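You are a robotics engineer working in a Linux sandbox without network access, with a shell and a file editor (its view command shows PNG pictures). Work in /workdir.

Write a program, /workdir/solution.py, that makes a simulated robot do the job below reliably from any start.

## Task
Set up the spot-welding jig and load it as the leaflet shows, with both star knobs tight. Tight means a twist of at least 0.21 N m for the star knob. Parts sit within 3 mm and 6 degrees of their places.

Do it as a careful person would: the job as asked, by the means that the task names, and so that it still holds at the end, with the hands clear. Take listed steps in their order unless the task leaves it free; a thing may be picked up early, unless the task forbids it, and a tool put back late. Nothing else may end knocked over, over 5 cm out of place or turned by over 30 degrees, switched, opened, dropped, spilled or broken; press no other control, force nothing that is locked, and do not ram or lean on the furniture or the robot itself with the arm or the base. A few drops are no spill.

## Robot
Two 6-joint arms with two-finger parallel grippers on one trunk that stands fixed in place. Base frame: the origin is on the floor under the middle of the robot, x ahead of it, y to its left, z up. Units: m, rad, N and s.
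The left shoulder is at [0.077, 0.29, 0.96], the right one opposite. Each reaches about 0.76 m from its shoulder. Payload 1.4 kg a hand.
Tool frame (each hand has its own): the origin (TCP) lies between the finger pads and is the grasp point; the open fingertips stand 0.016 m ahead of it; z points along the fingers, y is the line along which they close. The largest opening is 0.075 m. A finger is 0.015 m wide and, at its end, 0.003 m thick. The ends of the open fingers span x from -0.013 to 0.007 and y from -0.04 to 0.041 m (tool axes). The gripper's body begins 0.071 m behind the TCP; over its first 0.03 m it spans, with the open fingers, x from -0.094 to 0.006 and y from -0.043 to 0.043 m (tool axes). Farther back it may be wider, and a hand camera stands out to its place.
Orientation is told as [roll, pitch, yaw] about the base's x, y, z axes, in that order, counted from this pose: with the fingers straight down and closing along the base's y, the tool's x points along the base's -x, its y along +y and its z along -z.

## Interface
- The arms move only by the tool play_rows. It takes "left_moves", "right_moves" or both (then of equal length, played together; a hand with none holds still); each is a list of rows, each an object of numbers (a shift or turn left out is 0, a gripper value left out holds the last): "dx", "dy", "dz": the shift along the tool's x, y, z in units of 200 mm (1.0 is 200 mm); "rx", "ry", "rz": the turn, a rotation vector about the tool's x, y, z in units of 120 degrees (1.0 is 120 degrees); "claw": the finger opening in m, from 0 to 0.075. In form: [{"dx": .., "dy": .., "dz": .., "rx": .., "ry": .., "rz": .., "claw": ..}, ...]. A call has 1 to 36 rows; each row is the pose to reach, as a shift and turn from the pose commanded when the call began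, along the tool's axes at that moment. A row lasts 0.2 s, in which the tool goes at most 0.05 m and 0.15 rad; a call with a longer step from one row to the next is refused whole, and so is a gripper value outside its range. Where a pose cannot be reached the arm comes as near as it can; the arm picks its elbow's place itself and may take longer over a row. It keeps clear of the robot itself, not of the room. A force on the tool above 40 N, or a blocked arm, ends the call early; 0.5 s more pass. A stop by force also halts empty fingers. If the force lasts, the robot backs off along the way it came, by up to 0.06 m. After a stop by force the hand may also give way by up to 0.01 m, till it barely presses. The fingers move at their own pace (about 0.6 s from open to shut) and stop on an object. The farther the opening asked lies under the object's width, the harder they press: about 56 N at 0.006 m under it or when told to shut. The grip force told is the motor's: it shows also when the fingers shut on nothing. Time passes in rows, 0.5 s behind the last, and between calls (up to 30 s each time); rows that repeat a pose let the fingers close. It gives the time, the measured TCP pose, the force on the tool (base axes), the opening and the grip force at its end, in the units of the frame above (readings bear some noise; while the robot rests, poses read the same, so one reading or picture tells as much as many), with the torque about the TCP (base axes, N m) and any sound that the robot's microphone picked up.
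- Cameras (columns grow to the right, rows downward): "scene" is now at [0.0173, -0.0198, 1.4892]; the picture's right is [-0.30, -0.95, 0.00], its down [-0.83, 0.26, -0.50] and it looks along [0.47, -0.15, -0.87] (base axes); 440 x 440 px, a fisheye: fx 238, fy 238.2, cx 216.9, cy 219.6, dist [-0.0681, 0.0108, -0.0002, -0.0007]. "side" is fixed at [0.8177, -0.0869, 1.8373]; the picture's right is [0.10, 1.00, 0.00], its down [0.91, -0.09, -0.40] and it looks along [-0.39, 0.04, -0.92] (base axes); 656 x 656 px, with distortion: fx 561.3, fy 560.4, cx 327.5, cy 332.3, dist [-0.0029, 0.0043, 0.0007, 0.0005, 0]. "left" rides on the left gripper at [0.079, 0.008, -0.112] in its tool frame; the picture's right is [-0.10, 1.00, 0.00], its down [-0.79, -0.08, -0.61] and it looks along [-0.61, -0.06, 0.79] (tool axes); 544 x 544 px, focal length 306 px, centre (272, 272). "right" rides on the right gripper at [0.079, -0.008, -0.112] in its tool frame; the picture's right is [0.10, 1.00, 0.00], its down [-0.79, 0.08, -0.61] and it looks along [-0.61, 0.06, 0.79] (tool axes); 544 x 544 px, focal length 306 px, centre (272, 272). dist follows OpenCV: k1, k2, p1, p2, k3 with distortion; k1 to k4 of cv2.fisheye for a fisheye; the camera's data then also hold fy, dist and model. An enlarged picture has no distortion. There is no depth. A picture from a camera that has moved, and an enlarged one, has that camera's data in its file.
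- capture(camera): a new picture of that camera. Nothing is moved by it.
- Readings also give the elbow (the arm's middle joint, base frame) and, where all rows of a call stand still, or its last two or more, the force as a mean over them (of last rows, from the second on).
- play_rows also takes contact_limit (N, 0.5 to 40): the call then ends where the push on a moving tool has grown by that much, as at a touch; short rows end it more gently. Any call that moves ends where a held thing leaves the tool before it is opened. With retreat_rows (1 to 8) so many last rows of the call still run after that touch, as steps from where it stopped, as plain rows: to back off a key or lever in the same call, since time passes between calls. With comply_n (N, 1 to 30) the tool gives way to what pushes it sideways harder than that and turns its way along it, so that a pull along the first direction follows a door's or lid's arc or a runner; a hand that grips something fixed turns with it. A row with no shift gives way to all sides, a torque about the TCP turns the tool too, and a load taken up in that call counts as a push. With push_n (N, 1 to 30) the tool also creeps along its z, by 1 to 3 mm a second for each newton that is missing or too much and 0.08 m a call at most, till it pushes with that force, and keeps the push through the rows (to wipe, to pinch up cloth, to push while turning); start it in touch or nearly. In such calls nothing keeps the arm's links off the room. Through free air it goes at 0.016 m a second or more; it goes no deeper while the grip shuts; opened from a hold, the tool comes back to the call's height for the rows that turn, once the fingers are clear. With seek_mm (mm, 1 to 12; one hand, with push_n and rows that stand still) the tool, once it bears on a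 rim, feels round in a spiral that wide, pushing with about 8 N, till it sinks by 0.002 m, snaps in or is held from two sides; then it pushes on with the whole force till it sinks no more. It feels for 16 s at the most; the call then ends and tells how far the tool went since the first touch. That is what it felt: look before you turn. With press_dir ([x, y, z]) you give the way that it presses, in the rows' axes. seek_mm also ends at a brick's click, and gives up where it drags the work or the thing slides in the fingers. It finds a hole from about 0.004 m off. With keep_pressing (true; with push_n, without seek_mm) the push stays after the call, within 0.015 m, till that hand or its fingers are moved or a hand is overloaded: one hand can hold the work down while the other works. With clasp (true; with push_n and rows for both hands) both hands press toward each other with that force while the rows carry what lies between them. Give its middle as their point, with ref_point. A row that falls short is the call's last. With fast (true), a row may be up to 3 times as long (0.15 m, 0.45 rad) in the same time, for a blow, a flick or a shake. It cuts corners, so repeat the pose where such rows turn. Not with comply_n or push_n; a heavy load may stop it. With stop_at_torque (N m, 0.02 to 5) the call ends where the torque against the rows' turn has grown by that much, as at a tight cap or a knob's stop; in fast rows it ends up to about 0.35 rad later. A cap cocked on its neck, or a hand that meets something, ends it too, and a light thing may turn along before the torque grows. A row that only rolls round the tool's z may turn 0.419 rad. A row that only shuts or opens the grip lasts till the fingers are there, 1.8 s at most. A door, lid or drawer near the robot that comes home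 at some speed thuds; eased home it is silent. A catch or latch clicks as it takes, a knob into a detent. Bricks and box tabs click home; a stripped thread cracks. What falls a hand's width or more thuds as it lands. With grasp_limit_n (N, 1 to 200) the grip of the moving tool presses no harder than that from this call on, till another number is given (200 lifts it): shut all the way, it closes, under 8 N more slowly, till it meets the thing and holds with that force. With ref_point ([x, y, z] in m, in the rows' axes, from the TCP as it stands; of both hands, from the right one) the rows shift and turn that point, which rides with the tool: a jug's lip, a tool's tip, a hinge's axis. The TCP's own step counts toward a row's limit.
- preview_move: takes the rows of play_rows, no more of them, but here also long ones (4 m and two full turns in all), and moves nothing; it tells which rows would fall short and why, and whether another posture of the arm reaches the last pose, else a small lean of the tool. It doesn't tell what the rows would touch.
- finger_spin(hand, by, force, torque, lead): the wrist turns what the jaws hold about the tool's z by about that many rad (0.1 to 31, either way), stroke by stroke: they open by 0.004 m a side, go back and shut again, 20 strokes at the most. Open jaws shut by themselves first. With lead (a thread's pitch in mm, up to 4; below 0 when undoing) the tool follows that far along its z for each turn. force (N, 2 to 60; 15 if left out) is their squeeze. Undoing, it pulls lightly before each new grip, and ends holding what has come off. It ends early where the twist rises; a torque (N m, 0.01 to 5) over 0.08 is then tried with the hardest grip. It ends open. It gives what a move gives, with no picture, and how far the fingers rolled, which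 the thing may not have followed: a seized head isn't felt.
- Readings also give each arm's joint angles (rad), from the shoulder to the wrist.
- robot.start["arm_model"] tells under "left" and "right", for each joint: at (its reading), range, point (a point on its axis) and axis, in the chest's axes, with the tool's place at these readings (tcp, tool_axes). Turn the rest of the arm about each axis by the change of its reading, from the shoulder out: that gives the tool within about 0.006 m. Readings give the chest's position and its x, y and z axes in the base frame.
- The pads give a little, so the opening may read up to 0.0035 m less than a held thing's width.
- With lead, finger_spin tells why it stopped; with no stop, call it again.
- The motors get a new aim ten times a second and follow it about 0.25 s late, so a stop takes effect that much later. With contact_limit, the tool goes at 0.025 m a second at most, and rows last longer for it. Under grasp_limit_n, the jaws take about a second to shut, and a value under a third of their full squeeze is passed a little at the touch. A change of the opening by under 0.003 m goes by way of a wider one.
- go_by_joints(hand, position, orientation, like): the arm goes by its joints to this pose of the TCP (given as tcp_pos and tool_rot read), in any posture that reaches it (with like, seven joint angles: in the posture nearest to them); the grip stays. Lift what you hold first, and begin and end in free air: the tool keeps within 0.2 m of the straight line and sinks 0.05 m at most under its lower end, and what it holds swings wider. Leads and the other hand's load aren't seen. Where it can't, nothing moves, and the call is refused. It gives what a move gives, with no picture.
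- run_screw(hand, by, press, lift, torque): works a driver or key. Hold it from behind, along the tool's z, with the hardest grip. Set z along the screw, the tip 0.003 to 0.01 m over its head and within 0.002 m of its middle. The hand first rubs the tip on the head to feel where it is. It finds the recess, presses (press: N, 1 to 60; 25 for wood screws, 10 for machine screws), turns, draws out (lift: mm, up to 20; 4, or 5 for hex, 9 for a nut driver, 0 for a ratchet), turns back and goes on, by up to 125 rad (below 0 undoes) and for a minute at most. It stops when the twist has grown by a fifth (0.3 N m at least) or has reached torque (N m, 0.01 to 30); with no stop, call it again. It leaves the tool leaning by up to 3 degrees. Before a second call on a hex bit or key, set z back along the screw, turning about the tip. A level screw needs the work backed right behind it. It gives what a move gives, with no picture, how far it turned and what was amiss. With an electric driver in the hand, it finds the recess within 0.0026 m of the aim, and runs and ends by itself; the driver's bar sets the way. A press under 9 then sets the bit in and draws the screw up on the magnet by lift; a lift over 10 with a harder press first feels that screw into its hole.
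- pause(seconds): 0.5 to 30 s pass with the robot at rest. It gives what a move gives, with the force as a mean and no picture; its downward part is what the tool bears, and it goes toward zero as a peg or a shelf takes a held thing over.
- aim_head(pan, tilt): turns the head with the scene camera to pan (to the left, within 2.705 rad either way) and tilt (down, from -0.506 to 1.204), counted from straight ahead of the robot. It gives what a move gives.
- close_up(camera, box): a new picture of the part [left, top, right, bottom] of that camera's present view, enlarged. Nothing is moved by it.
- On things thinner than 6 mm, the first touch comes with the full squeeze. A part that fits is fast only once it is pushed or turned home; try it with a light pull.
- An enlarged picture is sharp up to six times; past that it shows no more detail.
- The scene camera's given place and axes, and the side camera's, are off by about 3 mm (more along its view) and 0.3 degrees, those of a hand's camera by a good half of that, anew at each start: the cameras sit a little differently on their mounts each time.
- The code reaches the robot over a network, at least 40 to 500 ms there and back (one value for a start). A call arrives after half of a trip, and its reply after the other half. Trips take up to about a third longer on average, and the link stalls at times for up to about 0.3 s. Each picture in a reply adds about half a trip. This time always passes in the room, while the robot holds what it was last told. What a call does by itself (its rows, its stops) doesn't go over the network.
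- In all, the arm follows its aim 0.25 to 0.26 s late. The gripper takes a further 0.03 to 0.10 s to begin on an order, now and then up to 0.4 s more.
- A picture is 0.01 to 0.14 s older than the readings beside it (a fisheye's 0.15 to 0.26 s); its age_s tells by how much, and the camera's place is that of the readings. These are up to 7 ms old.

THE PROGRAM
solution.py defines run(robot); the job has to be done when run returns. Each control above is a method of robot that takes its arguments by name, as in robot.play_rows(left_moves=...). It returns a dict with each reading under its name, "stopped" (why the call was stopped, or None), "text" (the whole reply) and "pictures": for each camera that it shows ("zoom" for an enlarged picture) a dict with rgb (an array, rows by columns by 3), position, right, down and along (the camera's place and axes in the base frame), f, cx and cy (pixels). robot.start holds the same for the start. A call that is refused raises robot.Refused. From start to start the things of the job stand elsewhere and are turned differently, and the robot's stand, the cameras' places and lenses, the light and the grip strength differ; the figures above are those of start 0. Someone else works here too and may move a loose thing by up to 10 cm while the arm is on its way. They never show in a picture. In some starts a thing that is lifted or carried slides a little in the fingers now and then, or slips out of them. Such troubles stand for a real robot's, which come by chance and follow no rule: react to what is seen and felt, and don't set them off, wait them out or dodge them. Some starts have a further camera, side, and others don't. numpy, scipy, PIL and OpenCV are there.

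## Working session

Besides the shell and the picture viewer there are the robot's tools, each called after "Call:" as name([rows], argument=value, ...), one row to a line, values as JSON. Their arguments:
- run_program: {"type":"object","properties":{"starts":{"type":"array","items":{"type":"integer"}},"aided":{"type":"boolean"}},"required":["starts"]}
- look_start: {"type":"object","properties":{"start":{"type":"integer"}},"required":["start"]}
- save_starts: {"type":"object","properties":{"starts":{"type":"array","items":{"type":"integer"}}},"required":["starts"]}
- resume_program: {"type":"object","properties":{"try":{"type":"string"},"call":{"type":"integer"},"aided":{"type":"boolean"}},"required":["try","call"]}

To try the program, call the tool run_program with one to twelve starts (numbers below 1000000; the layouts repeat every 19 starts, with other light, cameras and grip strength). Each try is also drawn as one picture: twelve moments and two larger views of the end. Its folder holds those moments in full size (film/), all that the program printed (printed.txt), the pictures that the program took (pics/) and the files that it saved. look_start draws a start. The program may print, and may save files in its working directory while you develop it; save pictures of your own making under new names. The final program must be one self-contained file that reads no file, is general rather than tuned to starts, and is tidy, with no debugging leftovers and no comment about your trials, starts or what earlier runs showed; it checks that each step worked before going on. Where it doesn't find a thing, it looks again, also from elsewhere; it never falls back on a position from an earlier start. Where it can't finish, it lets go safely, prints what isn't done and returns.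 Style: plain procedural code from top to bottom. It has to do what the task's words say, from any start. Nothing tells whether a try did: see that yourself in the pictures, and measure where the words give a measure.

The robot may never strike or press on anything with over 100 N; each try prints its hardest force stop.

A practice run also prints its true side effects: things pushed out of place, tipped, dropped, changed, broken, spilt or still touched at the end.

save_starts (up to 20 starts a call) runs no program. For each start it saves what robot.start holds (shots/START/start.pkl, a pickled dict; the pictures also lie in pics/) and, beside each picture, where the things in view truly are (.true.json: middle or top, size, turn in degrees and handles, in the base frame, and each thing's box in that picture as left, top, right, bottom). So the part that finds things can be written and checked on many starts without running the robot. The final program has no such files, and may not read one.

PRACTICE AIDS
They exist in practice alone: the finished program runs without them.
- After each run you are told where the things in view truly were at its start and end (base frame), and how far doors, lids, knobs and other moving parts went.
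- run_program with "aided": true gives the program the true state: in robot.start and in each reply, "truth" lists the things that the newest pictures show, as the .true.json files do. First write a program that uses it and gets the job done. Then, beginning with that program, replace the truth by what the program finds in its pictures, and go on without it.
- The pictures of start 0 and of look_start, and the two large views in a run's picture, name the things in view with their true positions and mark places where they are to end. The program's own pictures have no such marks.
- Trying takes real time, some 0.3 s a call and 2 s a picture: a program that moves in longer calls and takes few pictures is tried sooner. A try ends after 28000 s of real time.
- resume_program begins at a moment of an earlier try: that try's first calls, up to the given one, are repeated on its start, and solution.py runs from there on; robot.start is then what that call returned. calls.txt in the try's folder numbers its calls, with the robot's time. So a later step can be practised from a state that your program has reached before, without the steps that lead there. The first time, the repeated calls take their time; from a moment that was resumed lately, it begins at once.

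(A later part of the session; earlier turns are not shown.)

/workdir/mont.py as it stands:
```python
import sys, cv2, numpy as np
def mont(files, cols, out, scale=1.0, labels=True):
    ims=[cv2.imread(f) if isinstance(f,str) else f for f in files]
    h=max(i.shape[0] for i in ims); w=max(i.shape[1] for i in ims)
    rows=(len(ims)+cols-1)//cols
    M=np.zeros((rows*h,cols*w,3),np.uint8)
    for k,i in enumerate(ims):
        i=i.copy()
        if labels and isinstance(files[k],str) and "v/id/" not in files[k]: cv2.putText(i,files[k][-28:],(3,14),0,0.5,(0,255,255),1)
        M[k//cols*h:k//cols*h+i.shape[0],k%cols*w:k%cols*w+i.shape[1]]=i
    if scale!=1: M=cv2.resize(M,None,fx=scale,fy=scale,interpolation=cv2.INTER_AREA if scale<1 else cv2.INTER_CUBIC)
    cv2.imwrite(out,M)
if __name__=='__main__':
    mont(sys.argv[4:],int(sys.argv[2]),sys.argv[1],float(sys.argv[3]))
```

View /workdir/v/inc1.png

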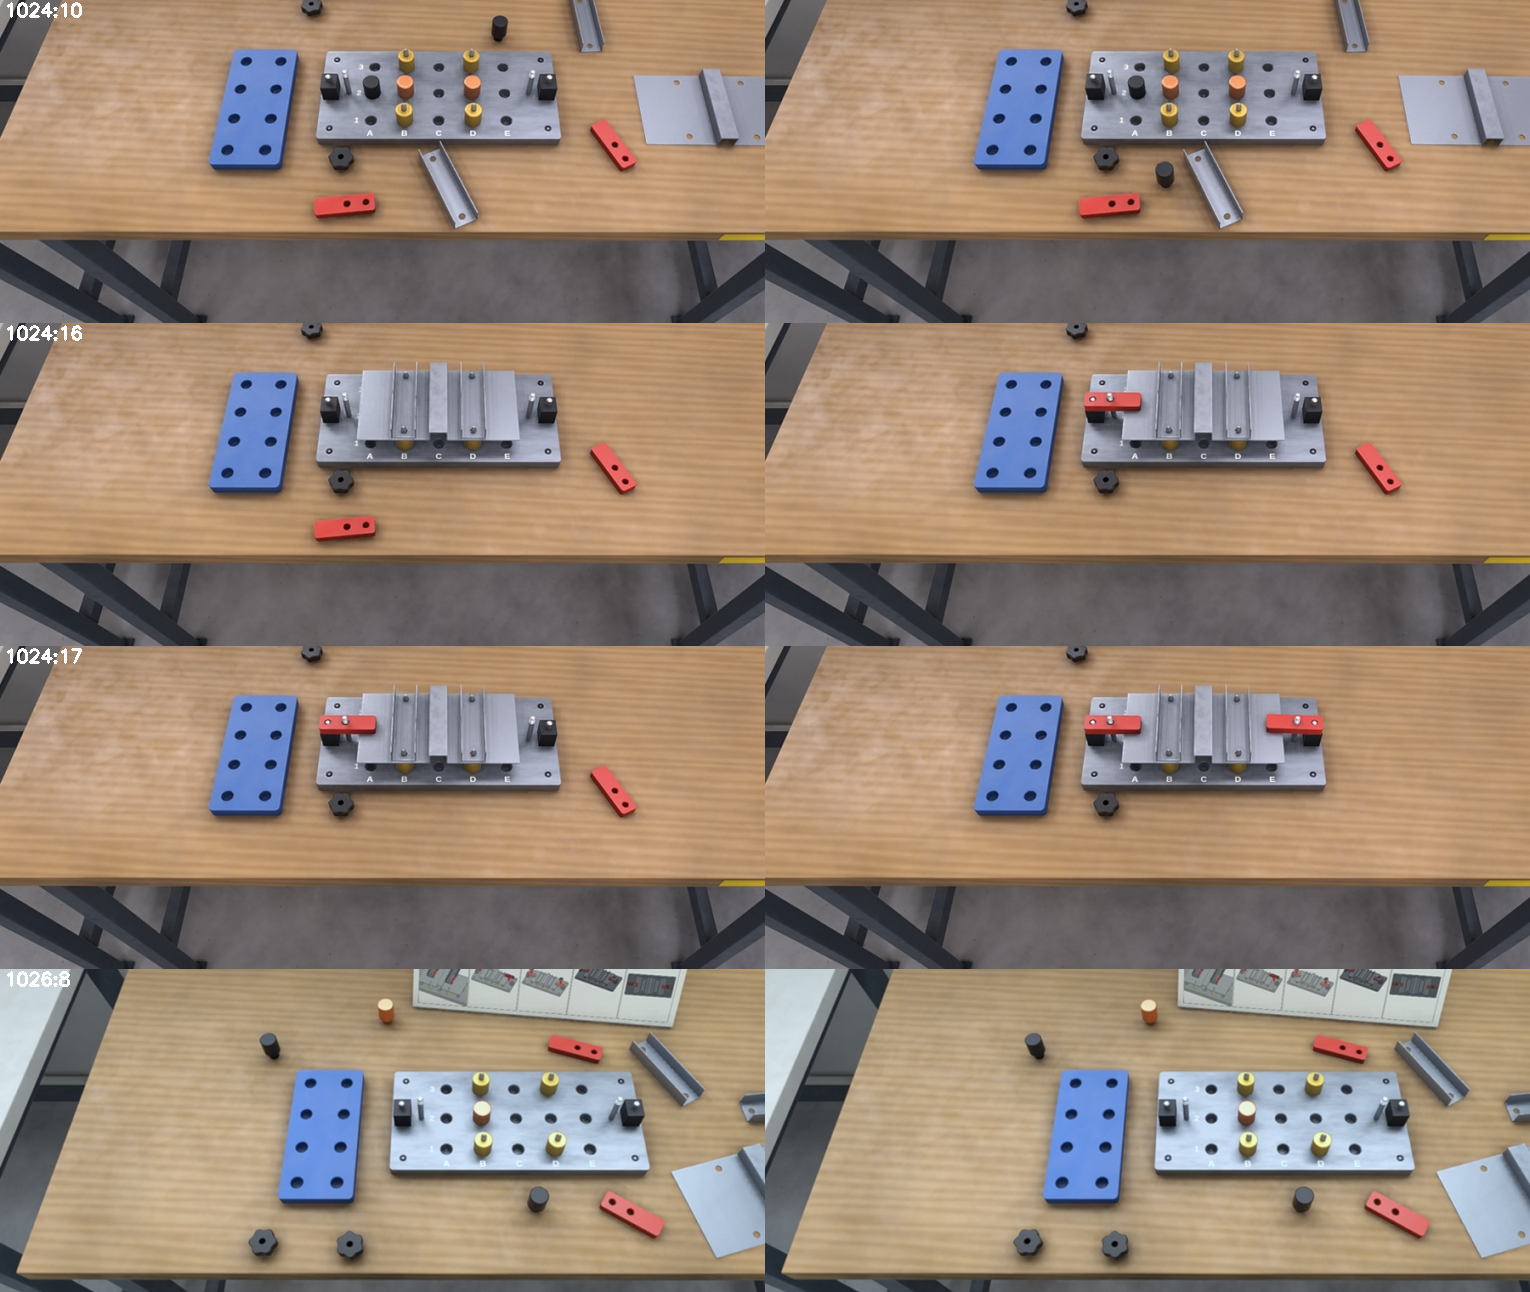

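View /workdir/v/inc2.png

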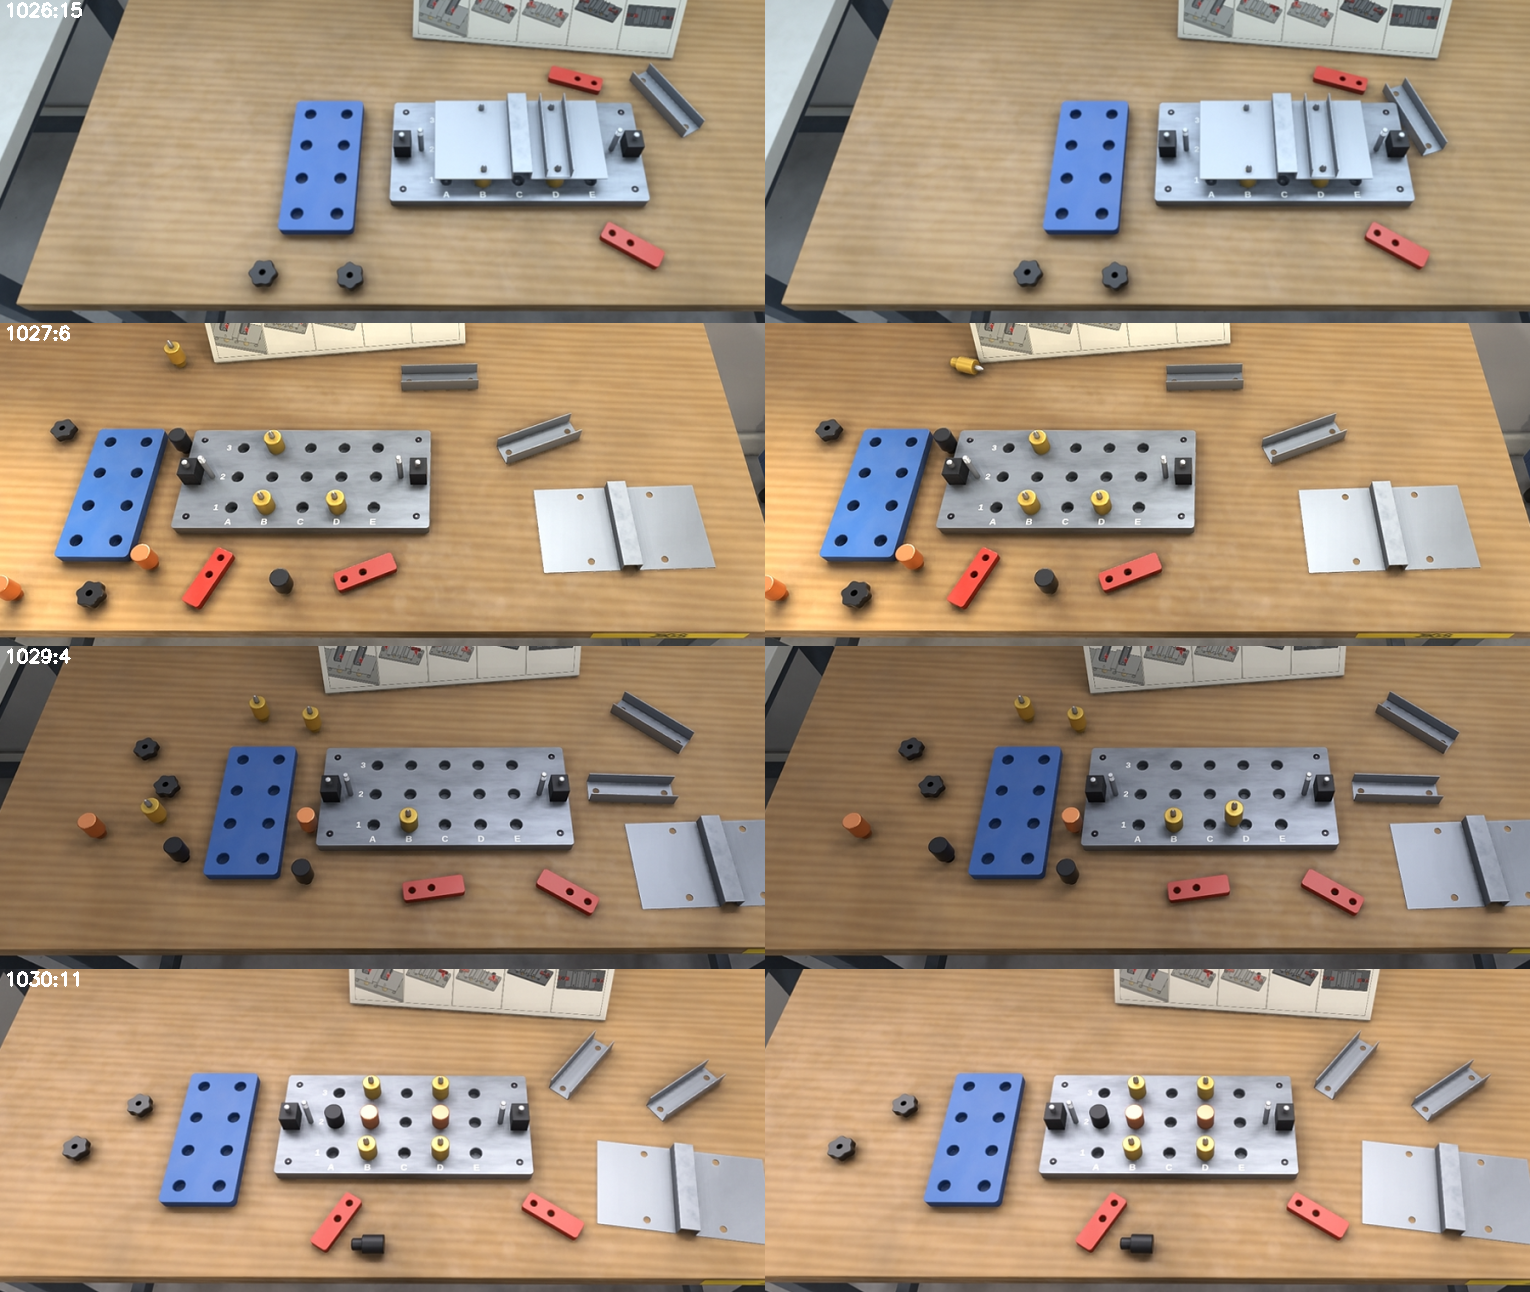

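View /workdir/v/inc3.png

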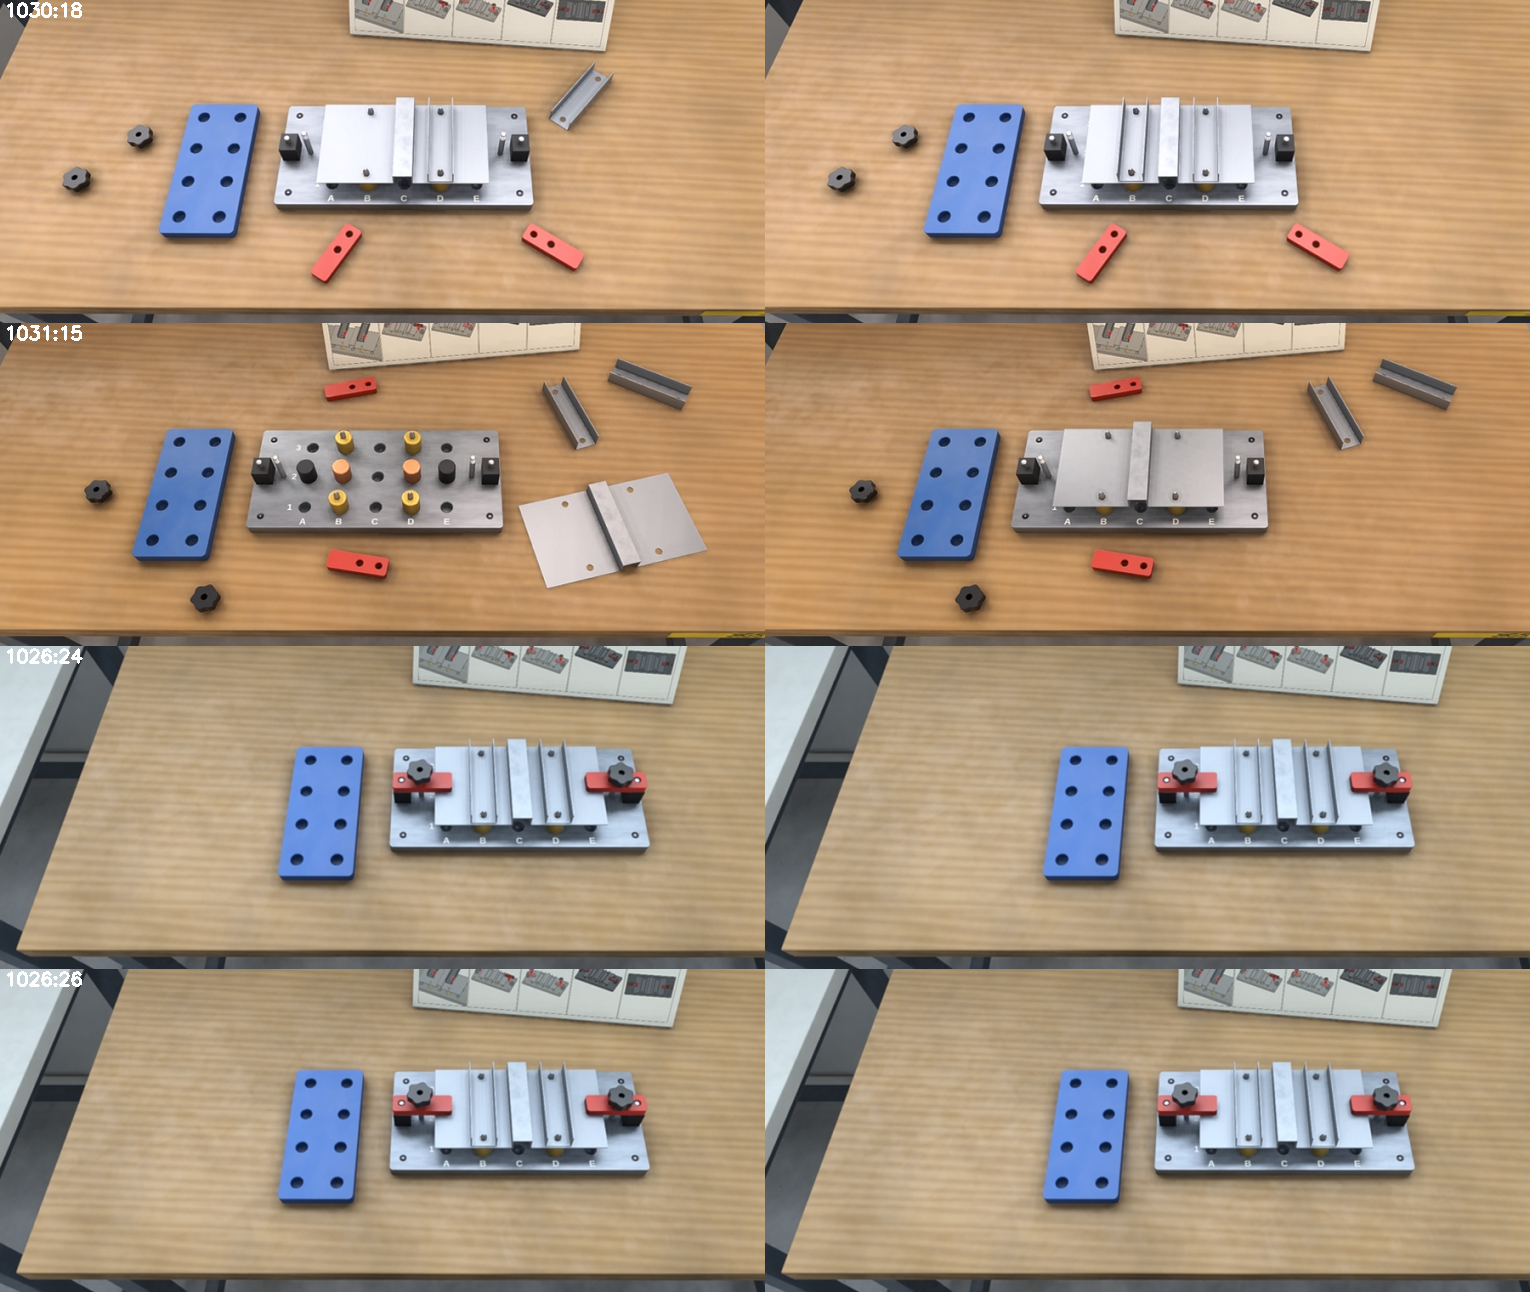

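```bash
cd /workdir && sed -n 1330,2025p solution.py
```

```text
    start, end = joints_now(arm), joints_for(arm, T)[0]
    straight = true_pose(arm, np.array([start] + joint_path(arm, start, end, 0.025, 0.1)), arm.errors)
    index = np.arange(len(straight))
    apart = np.maximum(np.abs(index[:, None] - index) - 1, 0)
    bulge = np.clip(np.minimum(index, index[::-1]) / 3, 0, 1)[:, None] * inward(arm, straight)
    ways = []
    for pull in (0, 0.03, 0.06, 0.1, -0.04):
        poses = frame(pull * bulge) @ straight
        need = (0.028 - clearance(poses, points, 20)).clip(0, 0.12)
        lift = (need - 0.012 * apart).max(1)
        q, slack = joints_for(arm, over(arm, poses, lift))
        q = q.clip(arm.limits[:, 0] + 0.02, arm.limits[:, 1] - 0.02)
        tight = (0.012 - clearance(true_pose(arm, q, arm.errors), points, 10)).clip(0, 0.03)
        ways.append((lift.mean() + abs(pull) / 4 + 20 * tight.sum() + 2 * (0.03 - slack).clip(0, 0.03).sum(), q))
    q = braced(arm, min(ways, key=lambda way: way[0])[1])
    path = joint_path(arm, aimed(arm), q[0], 0.02) + eased(q) + joint_path(arm, q[-1], braced(arm, end), 0.02)
    return play(arm, path + path[-1:], claw)


def park(arm):
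    """Swings the arm aside, out of the head's view and the other arm's way."""
    a = 85 * DEG * arm.side
    T = tool_pose(arm.base * (1, 1, 0) + (0.255 * np.cos(a), 0.255 * np.sin(a), 0.99), a, 0.0)
    for _ in range(3):
        if arm.parked:
            return
        arm.parked = travel(arm, T) if job.heights else play(arm, [solve(arm, T)[0]])
        if arm.sightings:
            calibrate(arm)


def viewpoints(arm, points, lowest):
    """Poses in free air from which the hand's camera looks down on these points, and the share that each shows."""
    spread = RANDOM.uniform((-0.3, -0.4, lowest, -2.3, -0.5), (0.15, 0.4, 0.2, 2.3, 0.8), (8000, 5))
    poses = tool_pose(np.r_[points[:, :2].mean(0), job.plate[2, 3]] + spread[:, :3], spread[:, 3], spread[:, 4])
    seen = apply(inv(poses @ arm.mount), points)
    u, v = seen[..., 0] / np.abs(seen[..., 2]), seen[..., 1] / np.abs(seen[..., 2])
    shown = ((np.abs(u) < 0.8) & (v > -0.8) & (v < -0.1) & (seen[..., 2] > 0) & (seen[..., 2] < 0.36)).mean(1)
    good = (solve(arm, poses)[1] > 0.17) & (shown > 0.4) & (poses[:, 0, 3] > 0.25)
    good[good] = clearance(poses[good], np.vstack([body_skin(arm, 0.075), finger_skin(0.075)]) * 1.25, 20) > 0.035
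    return poses[good], shown[good]


def sight_jig(arm, view, load=()):
    """The jig's pose as the hand's camera sees it, or None. The panel hides the posts even if they seem higher."""
    posts = [part for part in job.parts if part.seated and part.kind in POSTS]
    others = [part for part in job.parts if part not in posts and part is not job.held]
    covers = [(part.shape, lifted(part.T, 3 * MM)) for part in others if part.seated and part.kind == "panel"]
    hidden = solids_of(things(others)[1:] + covers + list(load))
    items = [(sh, inv(job.plate) @ T) for sh, T in things(posts)]
    wrist, rough = frame(apply(view.tool, -arm.tcp)), len(arm.sightings) < 2
    for wide in (1, 1, 1.5) if rough else (0.15, 0.4):
        sigma, shrinks = doubt(12, 10, 2.5, 2.5) * wide, (10, 7, 5, 3, 2) if wide > 0.3 else (3, 2)
        start = search(PLATE, job.plate, [view], wrist, sigma, shrinks, hidden + solids_of(things(posts)[1:]),
                       4000 if rough else 600)[0]
        fit = refine(items, job.plate, [view], frame(view.tool[:3, 3]), sigma, start, hidden)
        if fit.share > 0.7 and fit.count > 60:
            note_sighting(arm, view, fit)
            return fit.T
    return None


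def learn_arm(arm):
    """Calibrates an arm by looking at the plate from several postures."""
    poses, novelty = viewpoints(arm, apply(job.plate, PLATE.edges[::20, :3]), 0.13)
    q = solve(arm, poses)[0] * (2, 2, 1, 1, 1.5, 0.7)
    for _ in range(min(9, len(poses))):
        if len(arm.sightings) >= 5:
            break
        i = novelty.argmax()
        novelty = np.minimum(norm(q - q[i]), novelty if arm.sightings else np.inf)
        if travel(arm, poses[i], claw=0.075) and sight_jig(arm, hand_view(arm)) is not None:
            calibrate(arm)
    park(arm)


# ---------------------------------------------------------------- taking and setting down a part

def best_fit(part, view, pivot, guesses, hidden=()):
    """Fits the part near each of the guesses (a pose and its doubt); a later one has to explain clearly more."""
    best, most = None, 0
    for T, sigma in guesses:
        shrinks = (5, 3, 2) if sigma[:3].max() < 5 * MM else (8, 5, 3, 2)
        found = search(part.shape, T, [view], pivot, sigma, shrinks, hidden, 800)[0]
        for start in (T, found):
            fit = refine([(part.shape, np.eye(4))], T, [view], pivot, sigma, start, hidden)
            merit = fit.share ** 1.5 * fit.extent ** 0.6
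            if fit.share > 0.62 and fit.extent > 20 and merit > 1.08 * most:
                best, most = fit.T, merit
    return best


# Parts whose outline is much alike either way up, and the turn that swaps the two ends of their body.
OVERTURNS = {kind: frame(Z * z * MM) @ turn(X, np.pi) for kind, z in (("knob", 25), ("copper", 56), ("black", 56))}


def wrong_way_up(kind, T, view):
    """Whether a part that was fitted at T has its other end toward the camera.

    A knob's top is plain, unlike the face with the hub, and a post's spigot shows by its edges if seen aslant.
    """
    sh, facing = SHAPES[kind], unit(view.T[:3, 3] - T[:3, 3]) @ T[:3, 2]
    if kind not in OVERTURNS or abs(facing) < 0.5 or (kind in POSTS and abs(facing) > 0.95):
        return False
    T = T @ OVERTURNS[kind] if facing > 0 else T
    if kind == "knob":
        radii = np.arange(6, 12.6, 0.5)
        rings = apply(T, drum(0, 0, [(r, 7) for r in radii], 36) * MM)
        pixels = project(view, rings).reshape(len(radii), -1, 2).astype(np.float32)
        light = np.log(cv2.remap(view.soft, pixels, None, cv2.INTER_CUBIC, borderMode=cv2.BORDER_REPLICATE).mean(2))
        foot = np.median(np.polyfit(radii, light, 1, full=True)[1]) / len(radii) > 0.016 ** 2
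    else:
        T = refine([(sh, np.eye(4))], T, [view], frame(centre_of(sh, T)), doubt(1, 1, 1, 1)).T
        edges = outline(sh, T, view)
        foot = match(edges[edges[:, 2] < 14 * MM], T[None], view, 1)[0] > 0.28
    return foot == (facing > 0)


def look_at(arm, part, T):
    """The pose of a resting part, fitted near T in a new picture of the hand's camera; None if it isn't there so."""
    tilt, yaw = 0.4 if np.abs(T[2, :3]).max() > 0.999 else 3, 2.5 * turnable(part)
    guesses = [(T, doubt(3, 1.5, tilt, yaw)), (T, doubt(9, 4.5, tilt, yaw))]
    if part.kind == "knob":
        guesses.append((T, doubt(2, 3, tilt, 15)))
    view = hand_view(arm)
    seen = best_fit(part, view, frame(centre_of(part.shape, T)), guesses, solids_of(things(others_than(part))))
    return None if seen is None or wrong_way_up(part.kind, seen, view) else seen


def in_hand(part, view, *helds):
    """The part's pose in the tool's frame, fitted near the poses held, allowing for a slide; None if it is gone."""
    firm, slid, swung = np.repeat((MM, DEG), 3) * [(1.5, 1, 1.2, 0.8, 1, 0.8), (5, 1.5, 6, 2, 7, 2),
                                                   (6, 2, 8, 4, 20, 4)]
    for sigmas in ((firm, slid), (swung, swung)):
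        T = best_fit(part, view, view.tool, [(view.tool @ held, sigma) for sigma in sigmas for held in helds])
        if T is not None:
            return inv(view.tool) @ T
    return None


def holding(pick):
    return job.held is not None and abs(finger_gap(pick.arm) - pick.grasp.width) < 6 * MM


def let_go(arm, gap):
    """Stops pressing, opens the fingers and rises clear of the part; a finger that is under it is drawn out first."""
    job.held = None
    play(arm, joint_path(arm, aimed(arm), joints_now(arm), 0.01))
    set_fingers(arm, gap)
    T = where(arm)
    if abs(T[2, 1]) > 0.3:
        way = np.outer(np.linspace(4, 32, 8) * MM, unit(Z - T[2, 1] * T[:3, 1]))
        play(arm, joints_for(arm, frame(way) @ T)[0])
    rise(arm, HOVER)


def approach(pick, part):
    """Brings the open hand over the part, guided by its camera; gives the part's pose, or None."""
    arm, T = pick.arm, pick.T
    if not travel(arm, over(arm, T @ pick.G, HOVER), claw=pick.gap):
        return None
    for _ in range(4):
        seen = look_at(arm, part, T)
        if seen is not None:
            shift, T = norm(offset(seen @ pick.G, T @ pick.G)[:3]), seen
            if norm(offset(T, pick.T)[:3]) > 25 * MM or joints_for(arm, T @ pick.G)[1] < 0:
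                break
            if shift < 4 * MM:
                return T
        if not settle(arm, over(arm, T @ pick.G, HOVER - 8 * MM), 0.01):
            break
    return None


def grip(pick, part):
    """Closes the fingers on the part, and notes the pose in which it was seen; False if they don't hold it."""
    arm, T = pick.arm, approach(pick, part)
    if T is None:
        return False
    pick.T, tool = T, T @ pick.G
    path = run_in(arm, over(arm, tool, 30 * MM), aimed(arm)) + upright_path(arm, tool, 30 * MM, 1 * MM, 4 * MM)
    if not play(arm, path + path[-1:]) or offset(where(arm), tool)[2] > 6 * MM:
        return False
    if norm(offset(where(arm), tool)[:3]) > 2.5 * MM:
        settle(arm, tool, 2 * MM, 2)
    set_fingers(arm, 0, 5)
    job.held = part
    return holding(pick)


def put_back(pick):
    """Lowers the hand, which hovers where it gripped, with what it holds."""
    path = upright_path(pick.arm, pick.T @ pick.G, HOVER, 0, 4 * MM)
    play(pick.arm, path + path[-1:])


def take(pick, part):
    """Grips the part and lifts it; gives its pose in the tool's frame, or None."""
    if not grip(pick, part):
        return None
    arm, seen = pick.arm, inv(where(pick.arm)) @ pick.T
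    helds = [frame(offset(seen, inv(pick.G))[:3] * (1, 0, 1)) @ inv(pick.grasp.G)]
    if pick.G is not pick.grasp.G:
        helds.append(seen)
    held = in_hand(part, hand_view(arm), *helds) if rise(arm, HOVER) and holding(pick) else None
    if held is None and holding(pick):
        put_back(pick)
    return held


def best_put(hop, held, places, purpose):
    """Of these places and their likenesses, the one that the part as it is held can best be put to.

    Failing that, a part that has swung in the fingers is set on the table as it hangs.
    """
    poses = (places[:, None] @ likenesses(hop.part, purpose)).reshape(-1, 4, 4)
    swung = poses @ hop.pick.grasp.G @ held
    sunk = job.table - apply(swung, hop.part.shape.corners)[..., 2].min(-1)
    for options in [poses] + [frame(np.outer(sunk.clip(0), Z)) @ swung] * (purpose != "seat"):
        cost = holding_costs(hop.pick.arm, hop.part.kind, lifted(options, 2 * MM), inv(held), hop.put.gap,
                             purpose, -0.015)
        if np.isfinite(cost).any():
            return options[cost.argmin()]
    return None


def press_home(arm, tool, depth, feel=False):
    """Lowers the part over its pins or into its hole, and may feel around for them; gives the height that is left."""
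    if not settle(arm, lifted(tool, depth + 4 * MM), 0.7 * MM if depth else 3 * MM, 4):
        return np.inf
    path = upright_path(arm, tool, depth + 4 * MM, max(depth - 5 * MM, 0), 1.5 * MM)
    path += upright_path(arm, tool, max(depth - 5 * MM, 0), -3 * MM, 3 * MM)
    play(arm, path + path[-1:])
    if feel and job.held and offset(where(arm), tool)[2] > 2.5 * MM:
        play(arm, [aimed(arm)] * 2, push_n=8, seek_mm=6, press_dir=(-arm.aim[2, :3]).tolist())
    return offset(where(arm), tool)[2]


# The camera judges distance worst, so each press is shifted along its line of sight; in mm.
PRESSES = {"knob": (-0.7, -2, 0.6, -0.7, -3, 1.8), **{kind: (0.5, 1.7, -0.7, 0.5) for kind in POSTS},
           **{kind: (0, 0, 0) for kind in ("panel", "channel", "strap")}}


def set_down(arm, kind, target, held, depth, press):
    """Lowers the part onto the target; False if it doesn't get there. A post that has entered its hole drops home."""
    if not depth:
        return press_home(arm, target @ inv(held), 0) < 6 * MM
    sight = (target @ inv(held) @ arm.mount)[:3, 2]
    target = frame(sight * (1, 1, 0) * PRESSES[kind][press] * MM) @ target
    if kind == "knob":
        return press_home(arm, target @ inv(held), depth) < 6 * MM and start_thread(arm, target, inv(held))
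    if kind in POSTS:
        return press_home(arm, target @ inv(held), depth, press == 3) < depth - 3 * MM
    return press_home(arm, target @ inv(held), depth, True) < 3 * MM


def put(hop, held, places, purpose, depth=0.0):
    """Carries the part to one of the places and sets it there, still in the grip.

    On the jig it sinks by depth over its guide. Gives the pose held, and the place, or None if it was missed.
    """
    arm, part, shift, press = hop.pick.arm, hop.part, np.eye(4), 0
    for _ in range(len(PRESSES[part.kind]) + 4):
        goal = best_put(hop, held, places, purpose)
        if goal is None or not holding(hop.pick) or press == len(PRESSES[part.kind]):
            break
        tool = shift @ goal @ inv(held)
        if (travel(arm, over(arm, tool, depth + 22 * MM), apply(held, part.shape.edges[::3, :3])) and holding(hop.pick)
                and settle(arm, over(arm, tool, depth + 14 * MM), 2.5 * MM, 2)):
            view = hand_view(arm)
            seen = in_hand(part, view, held)
            held = held if seen is None else seen
            jig = sight_jig(arm, view, [(part.shape, view.tool @ held)]) if depth else None
            shift = shift if jig is None else jig @ inv(job.plate)
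            change = offset(shift @ goal @ inv(held), tool)
            if (depth and seen is None) or norm(change[:3]) > 4 * MM or norm(change[3:]) > 2.5 * DEG:
                continue
            if set_down(arm, part.kind, shift @ goal, held, depth, press) and holding(hop.pick):
                return held, goal
            press += 1
        if holding(hop.pick):
            rise(arm, 30 * MM)
    return held, None


# ---------------------------------------------------------------- the knobs

THREAD = 1.25 * MM / (2 * np.pi)
TWIST = 0.45
KNOB_GAP = 48 * MM


def arc(arm, axis, G, start, end, sink=0.0):
    """Joint angles that turn the tool about the upright axis, and lower it by sink on the way."""
    share = np.linspace(0, 1, int(abs(end - start) / 0.12) + 2)[1:]
    poses = frame(-sink * share[:, None] * Z) @ axis @ turn(Z, start + (end - start) * share) @ G
    return list(braced(arm, joints_for(arm, poses)[0]))


def start_thread(arm, axis, G):
    """Turns the knob that is pressed on its stud, and tells by a light pull whether the thread has taken it."""
    path = arc(arm, lifted(axis, -5 * MM), G, 0, -LOBE)
    play(arm, path + path[-1:], stop_at_torque=TWIST)
    regain(arm)
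    rise(arm, 16 * MM)
    return offset(where(arm), axis @ G)[2] < 6 * MM


def regrip(arm, axis, G, start, end):
    """Opens the fingers, turns them about the knob and closes them again."""
    set_fingers(arm, KNOB_GAP, 3)
< truncated lines 312-377 >
...found.append((min(weights[blob].sum(), area) * min(2 * area / blob.sum(), 1), pixel))
    return [pixel for _, pixel in sorted(found, key=lambda pair: -pair[0])]


def dropped(sh, attitude, pixel):
    """Poses in which a thing of this attitude shows at the overview's pixel, on the table or on what lies there."""
    levels = job.table + np.arange(0.002, 0.11, 0.003)
    poses = frame(np.vstack([on_level(job.view, pixel[None], z) for z in levels])) @ attitude @ frame(-Z * sh.middle)
    lowest = (apply(poses, sh.corners)[..., 2].min(1) > job.table - 3 * MM).argmax()
    highest = (clearance(poses, np.vstack([sh.skin, sh.edges[:, :3]]), 2) > -2 * MM).argmax()
    return poses[lowest:max(lowest, highest) + 1][::-1]


def view_from_above(spot, size, slant):
    """A picture of this spot from the hand that sees it best at about this slant, or None."""
    points, options = spot + patch((-0.5, 0, 0.5), (-0.5, 0, 0.5), 0) * size, []
    for arm in calibrated():
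        poses, shown = viewpoints(arm, points, 0.05)
        away = spot - (poses @ arm.mount)[:, :3, 3]
        aside = norm(away[:, :2]) + away[:, 2] * np.tan(slant)
        merits = shown - 2 * norm(away) - (3 + 8 * slant) * np.abs(aside) + RANDOM.normal(0, 0.03, len(poses))
        options += zip(merits, [arm] * len(poses), poses)
    if not options:
        return None
    _, arm, T = max(options, key=lambda option: option[0])
    travel(arm, T, claw=0.075)
    view = hand_view(arm)
    view.zoom = 2
    park(arm)
    return view


def identify(kind, pixel, guesses):
    """Fits a part, any way up, near a pixel of the overview and in a picture from the hand; None if none is there."""
    sh, size = SHAPES[kind], np.ptp(SHAPES[kind].corners, axis=0).max()
    map_heights(job.parts, strange=False)
    spot = centre_of(sh, dropped(sh, np.eye(4), pixel)[0])
    rays = [dropped(sh, attitude, pixel) for attitude in FALLEN[kind]]
    cv2.circle(job.strange, [int(i) for i in cell(spot)[::-1]], int(size / 2 / CELL), spot[2] - job.table + 0.03, -1)
    map_heights(job.parts)
    close = view_from_above(spot, size + 0.04, 30 * DEG * (kind in OVERTURNS))
    if close is None:
        return None
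    views, hidden = [job.view, close], solids_of(things(job.parts))
    colours = [job.colours[kind], colour_maps(close)[kind]]
    if kind in job.whole:
        colours[0] = colours[0] * (1 + changes(job.view, job.whole[kind])) / 2
    starts = [poses[agreement(sh, poses, views, 3, hidden, colours).argmax()] for poses in rays]
    sigma = doubt(size / MM / 12 + 2, 5, 9, 9)
    for shrinks, kept in (((4, 3, 2) if size > 0.07 else (2, 2, 1), 12), ((2, 1, 1), 5)):
        found = [search(sh, T, views, frame(centre_of(sh, T)), sigma, shrinks, hidden, 400, colours) for T in starts]
        starts, sigma = [T for T, _ in sorted(found, key=lambda pair: -pair[1])[:kept]], sigma / 2
    best, most = None, 0.2
    for T in starts + [T for T in guesses if norm(centre_of(sh, T) - spot) < size / 2 + 0.025]:
        fit = refine([(sh, np.eye(4))], T, views, frame(centre_of(sh, T)), doubt(2, 2, 3, 3), hidden=hidden)
        merit = fit.share ** 2 * agreement(sh, fit.T[None], views, 1, hidden, colours)[0] * min(fit.count / 150, 1)
        known = any(norm(centre_of(part.shape, part.T) - centre_of(sh, fit.T)) < 8 * MM for part in job.parts)
        if fit.share > 0.6 and fit.count > 60 and merit > most and not known:
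            best, most = fit.T, merit
    if best is None:
        return None
    if wrong_way_up(kind, best, close):
        T = best @ OVERTURNS[kind]
        best = refine([(sh, np.eye(4))], T, views, frame(centre_of(sh, T)), doubt(2, 5, 3, 3), hidden=hidden).T
    return lifted(best, max(job.table - apply(best, sh.corners)[:, 2].min(), 0))


def look_for(step):
    """Takes a close look at a part that is in doubt, or at the likeliest place of one that is lost."""
    part = next((part for part in job.parts if part.kind == step.kind and not part.sure), None)
    job.parts = others_than(part)
    pixels, guesses = suspects(step.kind), list(open_slots(step))
    if part:
        outer = project(job.view, apply(part.T, part.shape.corners))
        pixels = [pixel for pixel in pixels if (pixel > outer.min(0) - 8).all() and (pixel < outer.max(0) + 8).all()]
        pixels, guesses = [*pixels[:1], project(job.view, centre_of(part.shape, part.T)[None])[0]], [part.T] + guesses
    T = identify(step.kind, pixels[step.searches % len(pixels)], guesses) if pixels else None
    step.searches += T is None
    if T is not None:
        part = part or new_part(step.kind, T, 0)
        part.T = T
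    fit = part and reexamine(part, doubt(0.5, 0, 0, 0))
    if T is not None or (part and fit.share > 0.7):
        check_seat(part, part.T, open_slots(step))
        part.sure, part.rating = True, fit.rating
        job.parts.append(part)


# ---------------------------------------------------------------- the job

def slot(x, y, z, yaw=0):
    return frame(np.array((x, y, z)) * MM) @ turn(Z, yaw * DEG)


# The leaflet's steps: kind of part, its places on the plate, and how deep it goes over its guide.
STEPS = [("gold", [slot(x, y, -14) for x in (-50, 50) for y in (-50, 50)], 14 * MM),
         ("copper", [slot(0, y, -14) for y in (-50, 50)], 14 * MM),
         ("black", [slot(0, y, -14) for y in (-100, 100)], 14 * MM),
         ("panel", [slot(0, 0, 28)], 14 * MM),
         ("channel", [slot(0, y, 29.2) for y in (-50, 50)], 13 * MM),
         ("strap", [slot(0, 133 * s, 29.2, 90 * s) for s in (-1, 1)], 22.5 * MM),
         ("knob", [slot(0, 136 * s, (KNOB_SEAT + KNOB_TRAVEL) / MM) for s in (-1, 1)], 2.6 * MM)]


def open_slots(step):
    seated = [part.T for part in job.parts if part.kind == step.kind and part.seated]
    return np.array([T for T in step.slots if all(norm(offset(T, other)[:2]) > 0.01 for other in seated)])


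def slack_knobs():
    return [part for part in job.parts if part.kind == "knob" and part.seated and not part.tight]


def finished(step):
    return len(open_slots(step)) == 0 and not (step.kind == "knob" and slack_knobs())


def check_seat(part, seen, slots):
    """Notes whether the part, as it was seen, sits at one of these places. A knob may be anywhere on its stud."""
    part.seated, room = False, KNOB_TRAVEL * (part.kind == "knob")
    for place in slots if seen is not None else ():
        poses = place @ likenesses(part, "seat")
        misses = offset(seen, poses)
        i = norm(misses[:, 3:]).argmin()
        sunk = np.clip(-misses[i, 2], 0, room)
        if norm(misses[i, :2]) < 4 * MM and abs(misses[i, 2] + sunk) < 4 * MM and norm(misses[i, 3:]) < 9 * DEG:
            part.seated, part.T = True, lifted(poses[i], -sunk)
    part.sure, part.tight = part.seated, part.tight and part.seated


def tighten(knob, slots):
    """Grips a knob that sits on its stud and screws it down.

    It is tight if the twist rose, and it was felt or is seen to be down.
    """
    map_heights(others_than(knob), knob)
    table = holds(knob, knob.T[None], ways_to_hold(USUAL_GRASPS["knob"]), "screw")
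    if np.isinf(table.costs).all():
        knob.sure = False
        return
    pick, place = chosen(table, 0, table.costs[0].argmin()), slots[norm(offset(slots, knob.T)[:, :2]).argmin()]
    arm, job.handled = pick.arm, knob
    job.failures.append((arm.name, pick.T @ pick.G))
    if not grip(pick, knob):
        knob.sure = False
        let_go(arm, pick.gap)
        return
    seat = lifted(place, -KNOB_TRAVEL) @ turn(Z, heading(inv(place) @ where(arm) @ inv(pick.G)))
    jig = sight_jig(arm, hand_view(arm), [(knob.shape, pick.T)])
    shift = np.eye(4) if jig is None else jig @ inv(job.plate)
    turned, height, stopped = screw_down(arm, shift @ seat, offset(knob.T, seat)[2], pick.G)
    let_go(arm, KNOB_GAP)
    knob.T = lifted(seat, max(height, 0)) @ turn(Z, turned)
    seen = look_at(arm, knob, knob.T)
    knob.tight = stopped and min(offset(T, seat)[2] for T in (knob.T, seen) if T is not None) < 2.5 * MM
    check_seat(knob, knob.T if knob.tight else seen, [place])


def set_aside(hop, held):
    """Sets a part that won't go to its place down on the table, or else back where it was taken."""
    arm, part = hop.pick.arm, hop.part
    held, goal = put(hop, held, free_places(part, RESTS[part.kind], [arm]), "stage")
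    if goal is None and holding(hop.pick):
        travel(arm, over(arm, hop.pick.T @ hop.pick.G, HOVER), apply(held, part.shape.edges[::3, :3]))
        put_back(hop.pick)
    part.T, part.sure = hop.pick.T if goal is None else goal, False


def carry_out(hop, depth):
    """Makes one hop, and looks whether a part that was to be seated is so."""
    arm, part, purpose = hop.pick.arm, hop.part, hop.put.purpose
    job.handled, part.T = part, hop.pick.T
    map_heights(job.parts)
    held = take(hop.pick, part)
    if held is None:
        job.failures.append((arm.name, part.T @ hop.pick.G))
        part.sure = False
        let_go(arm, hop.pick.gap)
        return
    map_heights(others_than(part))
    held, goal = put(hop, held, hop.put.T[None], purpose, depth * (purpose == "seat"))
    if goal is None and holding(hop.pick):
        job.failures.append((arm.name, hop.put.T @ hop.put.G))
        set_aside(hop, held)
    let_go(arm, hop.put.gap)
    if goal is not None:
        part.T, part.sure = goal, purpose != "tip" and abs(goal[2, 2] - hop.put.T[2, 2]) < 1e-3
        if purpose == "seat":
            check_seat(part, look_at(arm, part, goal), [goal])


def drag(part):
    """Draws a flat part that can't be gripped over the table, under the shut fingertips; False if there is no way."""
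    plan = None if part.kind in POSTS else plan_drag(part)
    if plan is None:
        return False
    map_heights(job.parts)
    arm, T = plan.arm, approach(plan, part)
    job.handled, part.sure = part, False
    if T is not None and set_fingers(arm, 0):
        tool = lifted(T @ plan.G, -4 * MM)
        path = run_in(arm, over(arm, tool, 20 * MM), aimed(arm)) + upright_path(arm, tool, 20 * MM, 0, 4 * MM)
        path += [braced(arm, joints_for(arm, tool)[0], press) for press in (1, 2, 3, 4, 5, 5)]
        path += list(braced(arm, joints_for(arm, plan.slide @ tool)[0], 5))
        play(arm, path + path[-1:])
        part.T = plan.slide[-1] @ T
    rise(arm, HOVER)
    return True


def best_hop(parts, goals, purpose="seat"):
    for effort, enough in ((0, 6), (1, np.inf), (2, np.inf)):
        hops = [hop for hop in (plan_hop(part, goals, purpose, effort) for part in parts) if hop and hop.cost < enough]
        if hops:
            return min(hops, key=lambda hop: hop.cost)
    return None


def apart(part, other):
    outers = [apply(thing.T, np.vstack([thing.shape.skin, thing.shape.corners])) for thing in (part, other)]
    return norm(outers[0][:, None, :2] - outers[1][:, :2]).min()


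def clearing_hop(parts, goals):
    """A hop that sets aside a loose neighbour which keeps the hand from one of these parts, or None."""
    everything = job.parts
    for part in parts:
        loose = [other for other in others_than(part) if not other.seated and other.kind != "holder"]
        near = sorted((other for other in loose if apart(part, other) < 0.06), key=lambda other: apart(part, other))
        job.parts = [other for other in everything if other not in near]
        freed = near and best_hop([part], goals)
        job.parts = everything
        for other in near if freed else ():
            map_heights(job.parts)
            places = free_places(other, RESTS[other.kind], job.arms)
            places = places[norm(offset(places, part.T)[:, :2]) > 0.1 + other.shape.corners.max()]
            hop = best_hop([other], places, "stage") if len(places) else None
            if hop:
                return hop
    return None


def advance(step):
    """Does the next thing that this step needs; False if there is nothing that can be done."""
    parts = [part for part in job.parts if part.kind == step.kind]
    if (len(parts) < len(step.slots) and step.searches < 4) or not all(part.sure for part in parts):
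        look_for(step)
    elif step.kind == "knob" and slack_knobs():
        tighten(slack_knobs()[0], step.slots)
    else:
        loose, goals = [part for part in parts if not part.seated], open_slots(step)
        hop = (best_hop([part for part in loose if askew(part)], goals) or best_hop(loose, goals)
               or clearing_hop(loose, goals))
        if hop:
            carry_out(hop, step.depth)
        elif not any(drag(part) for part in loose):
            return False
    map_heights(job.parts)
    return True


def work(steps):
    """Goes on with the first step that is unfinished, till none is left or it has had its share of tries."""
    while not all(finished(step) for step in steps):
        step = next(step for step in steps if not finished(step))
        if step.tries > 6 * len(step.slots) + 12:
            return
        step.tries += 1
        if not advance(step):
            step.tries, step.searches = step.tries + 3, 0
            for part in job.parts:
                part.sure = part.sure and (part.seated or part.kind != step.kind)
            map_heights(job.parts)
            for arm in job.arms:
                learn_arm(arm)
        survey()


def give_up():
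    """Sets down whatever a hand holds, and lets go."""
    for arm in [arm for arm in job.arms if not arm.parked]:
        regain(arm)
        if job.held:
            T = where(arm)
            play(arm, upright_path(arm, T, 0, job.table + 0.02 - T[2, 3], 5 * MM), contact_limit=12)
        let_go(arm, min(finger_gap(arm) + 2 * FINGER_ROOM, 0.075))


def begin():
    """Finds the jig and the parts and calibrates the arms; False if the jig isn't found."""
    for tilt in (1.035, 0.9, 1.17):
        call("aim_head", pan=0.0, tilt=tilt)
        job.view = overview()
        if find_plate(job.view):
            job.audited = snapshot()
            survey()
            for arm in job.arms:
                learn_arm(arm)
            survey()
            return True
    return False


def run(robot):
    job.robot, job.reply, job.levelling = robot, robot.start, np.eye(4)
    job.lens = {key: robot.start["pictures"]["scene"][key] for key in ("f", "cx", "cy", "dist")}
    job.parts, job.failures, job.heights, job.whole, job.held, job.handled = [], [], {}, {}, None, None
    job.arms = [make_arm(name, robot.start) for name in ("left", "right")]
    if not begin():
        print("Nothing is done: the jig's plate was not found.")
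        return
    steps = [Record(kind=kind, slots=job.plate @ np.array(slots), depth=depth, tries=0, searches=0)
             for kind, slots, depth in STEPS]
    try:
        work(steps)
    except robot.Refused as refusal:
        print("The robot refused a move:", refusal)
        give_up()
    left = [step.kind for step in steps if not finished(step)]
    print("Not done: " + ", ".join(left) if left else "The jig is set up and loaded, and both knobs are tight.")
```

```bash
cd /workdir && d=runs/033_start1026/pics; python3 mont.py v/k.png 3 0.9 $d/714_left.png $d/724_left.png $d/739_left.png $d/749_left.png $d/763_left.png $d/772_right.png; sed -n 645,725p runs/033_start1026/calls.txt | awk '{printf "%s:%s:%s  ",$1,$2,$4}'
```

```text
645:1628.3:capture  646:1631.0:play_rows  647:1633.4:play_rows  648:1635.9:play_rows  649:1638.3:play_rows  650:1640.8:play_rows  651:1643.7:play_rows  652:1645.9:play_rows  653:1647.3:play_rows  654:1649.2:play_rows  655:1651.8:play_rows  656:1653.2:pause  657:1653.5:capture  658:1662.0:play_rows  659:1663.4:play_rows  660:1663.8:close_up  661:1664.3:close_up  662:1664.8:close_up  663:1665.3:close_up  664:1675.1:play_rows  665:1676.6:play_rows  666:1678.0:pause  667:1678.4:capture  668:1682.6:play_rows  669:1683.8:play_rows  670:1685.5:play_rows  671:1688.1:play_rows  672:1696.2:play_rows  673:1697.7:play_rows  674:1698.0:close_up  675:1698.5:close_up  676:1699.1:close_up  677:1699.6:close_up  678:1708.6:play_rows  679:1710.0:play_rows  680:1711.3:pause  681:1711.7:capture  682:1719.9:play_rows  683:1721.4:play_rows  684:1727.1:close_up  685:1727.6:close_up  686:1728.1:close_up  687:1728.6:close_up  688:1738.1:play_rows  689:1739.7:play_rows  690:1741.1:pause  691:1741.5:capture  692:1745.7:play_rows  693:1747.2:play_rows  694:1748.8:play_rows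  695:1751.4:play_rows  696:1759.5:play_rows  697:1761.2:play_rows  698:1761.6:close_up  699:1762.1:close_up  700:1762.6:close_up  701:1763.0:close_up  702:1772.2:play_rows  703:1773.5:pause  704:1773.9:capture  705:1782.2:play_rows  706:1786.5:close_up  707:1787.0:close_up  708:1787.5:close_up  709:1788.0:close_up  710:1798.0:play_rows  711:1800.3:play_rows  712:1801.6:pause  713:1801.9:capture  714:1806.1:play_rows  715:1808.5:play_rows  716:1810.6:play_rows  717:1812.0:pause  718:1812.3:capture  719:1815.5:play_rows  720:1817.2:play_rows  721:1821.8:play_rows  722:1823.1:play_rows  723:1824.3:play_rows  724:1826.1:play_rows  725:1830.6:play_rows  
```

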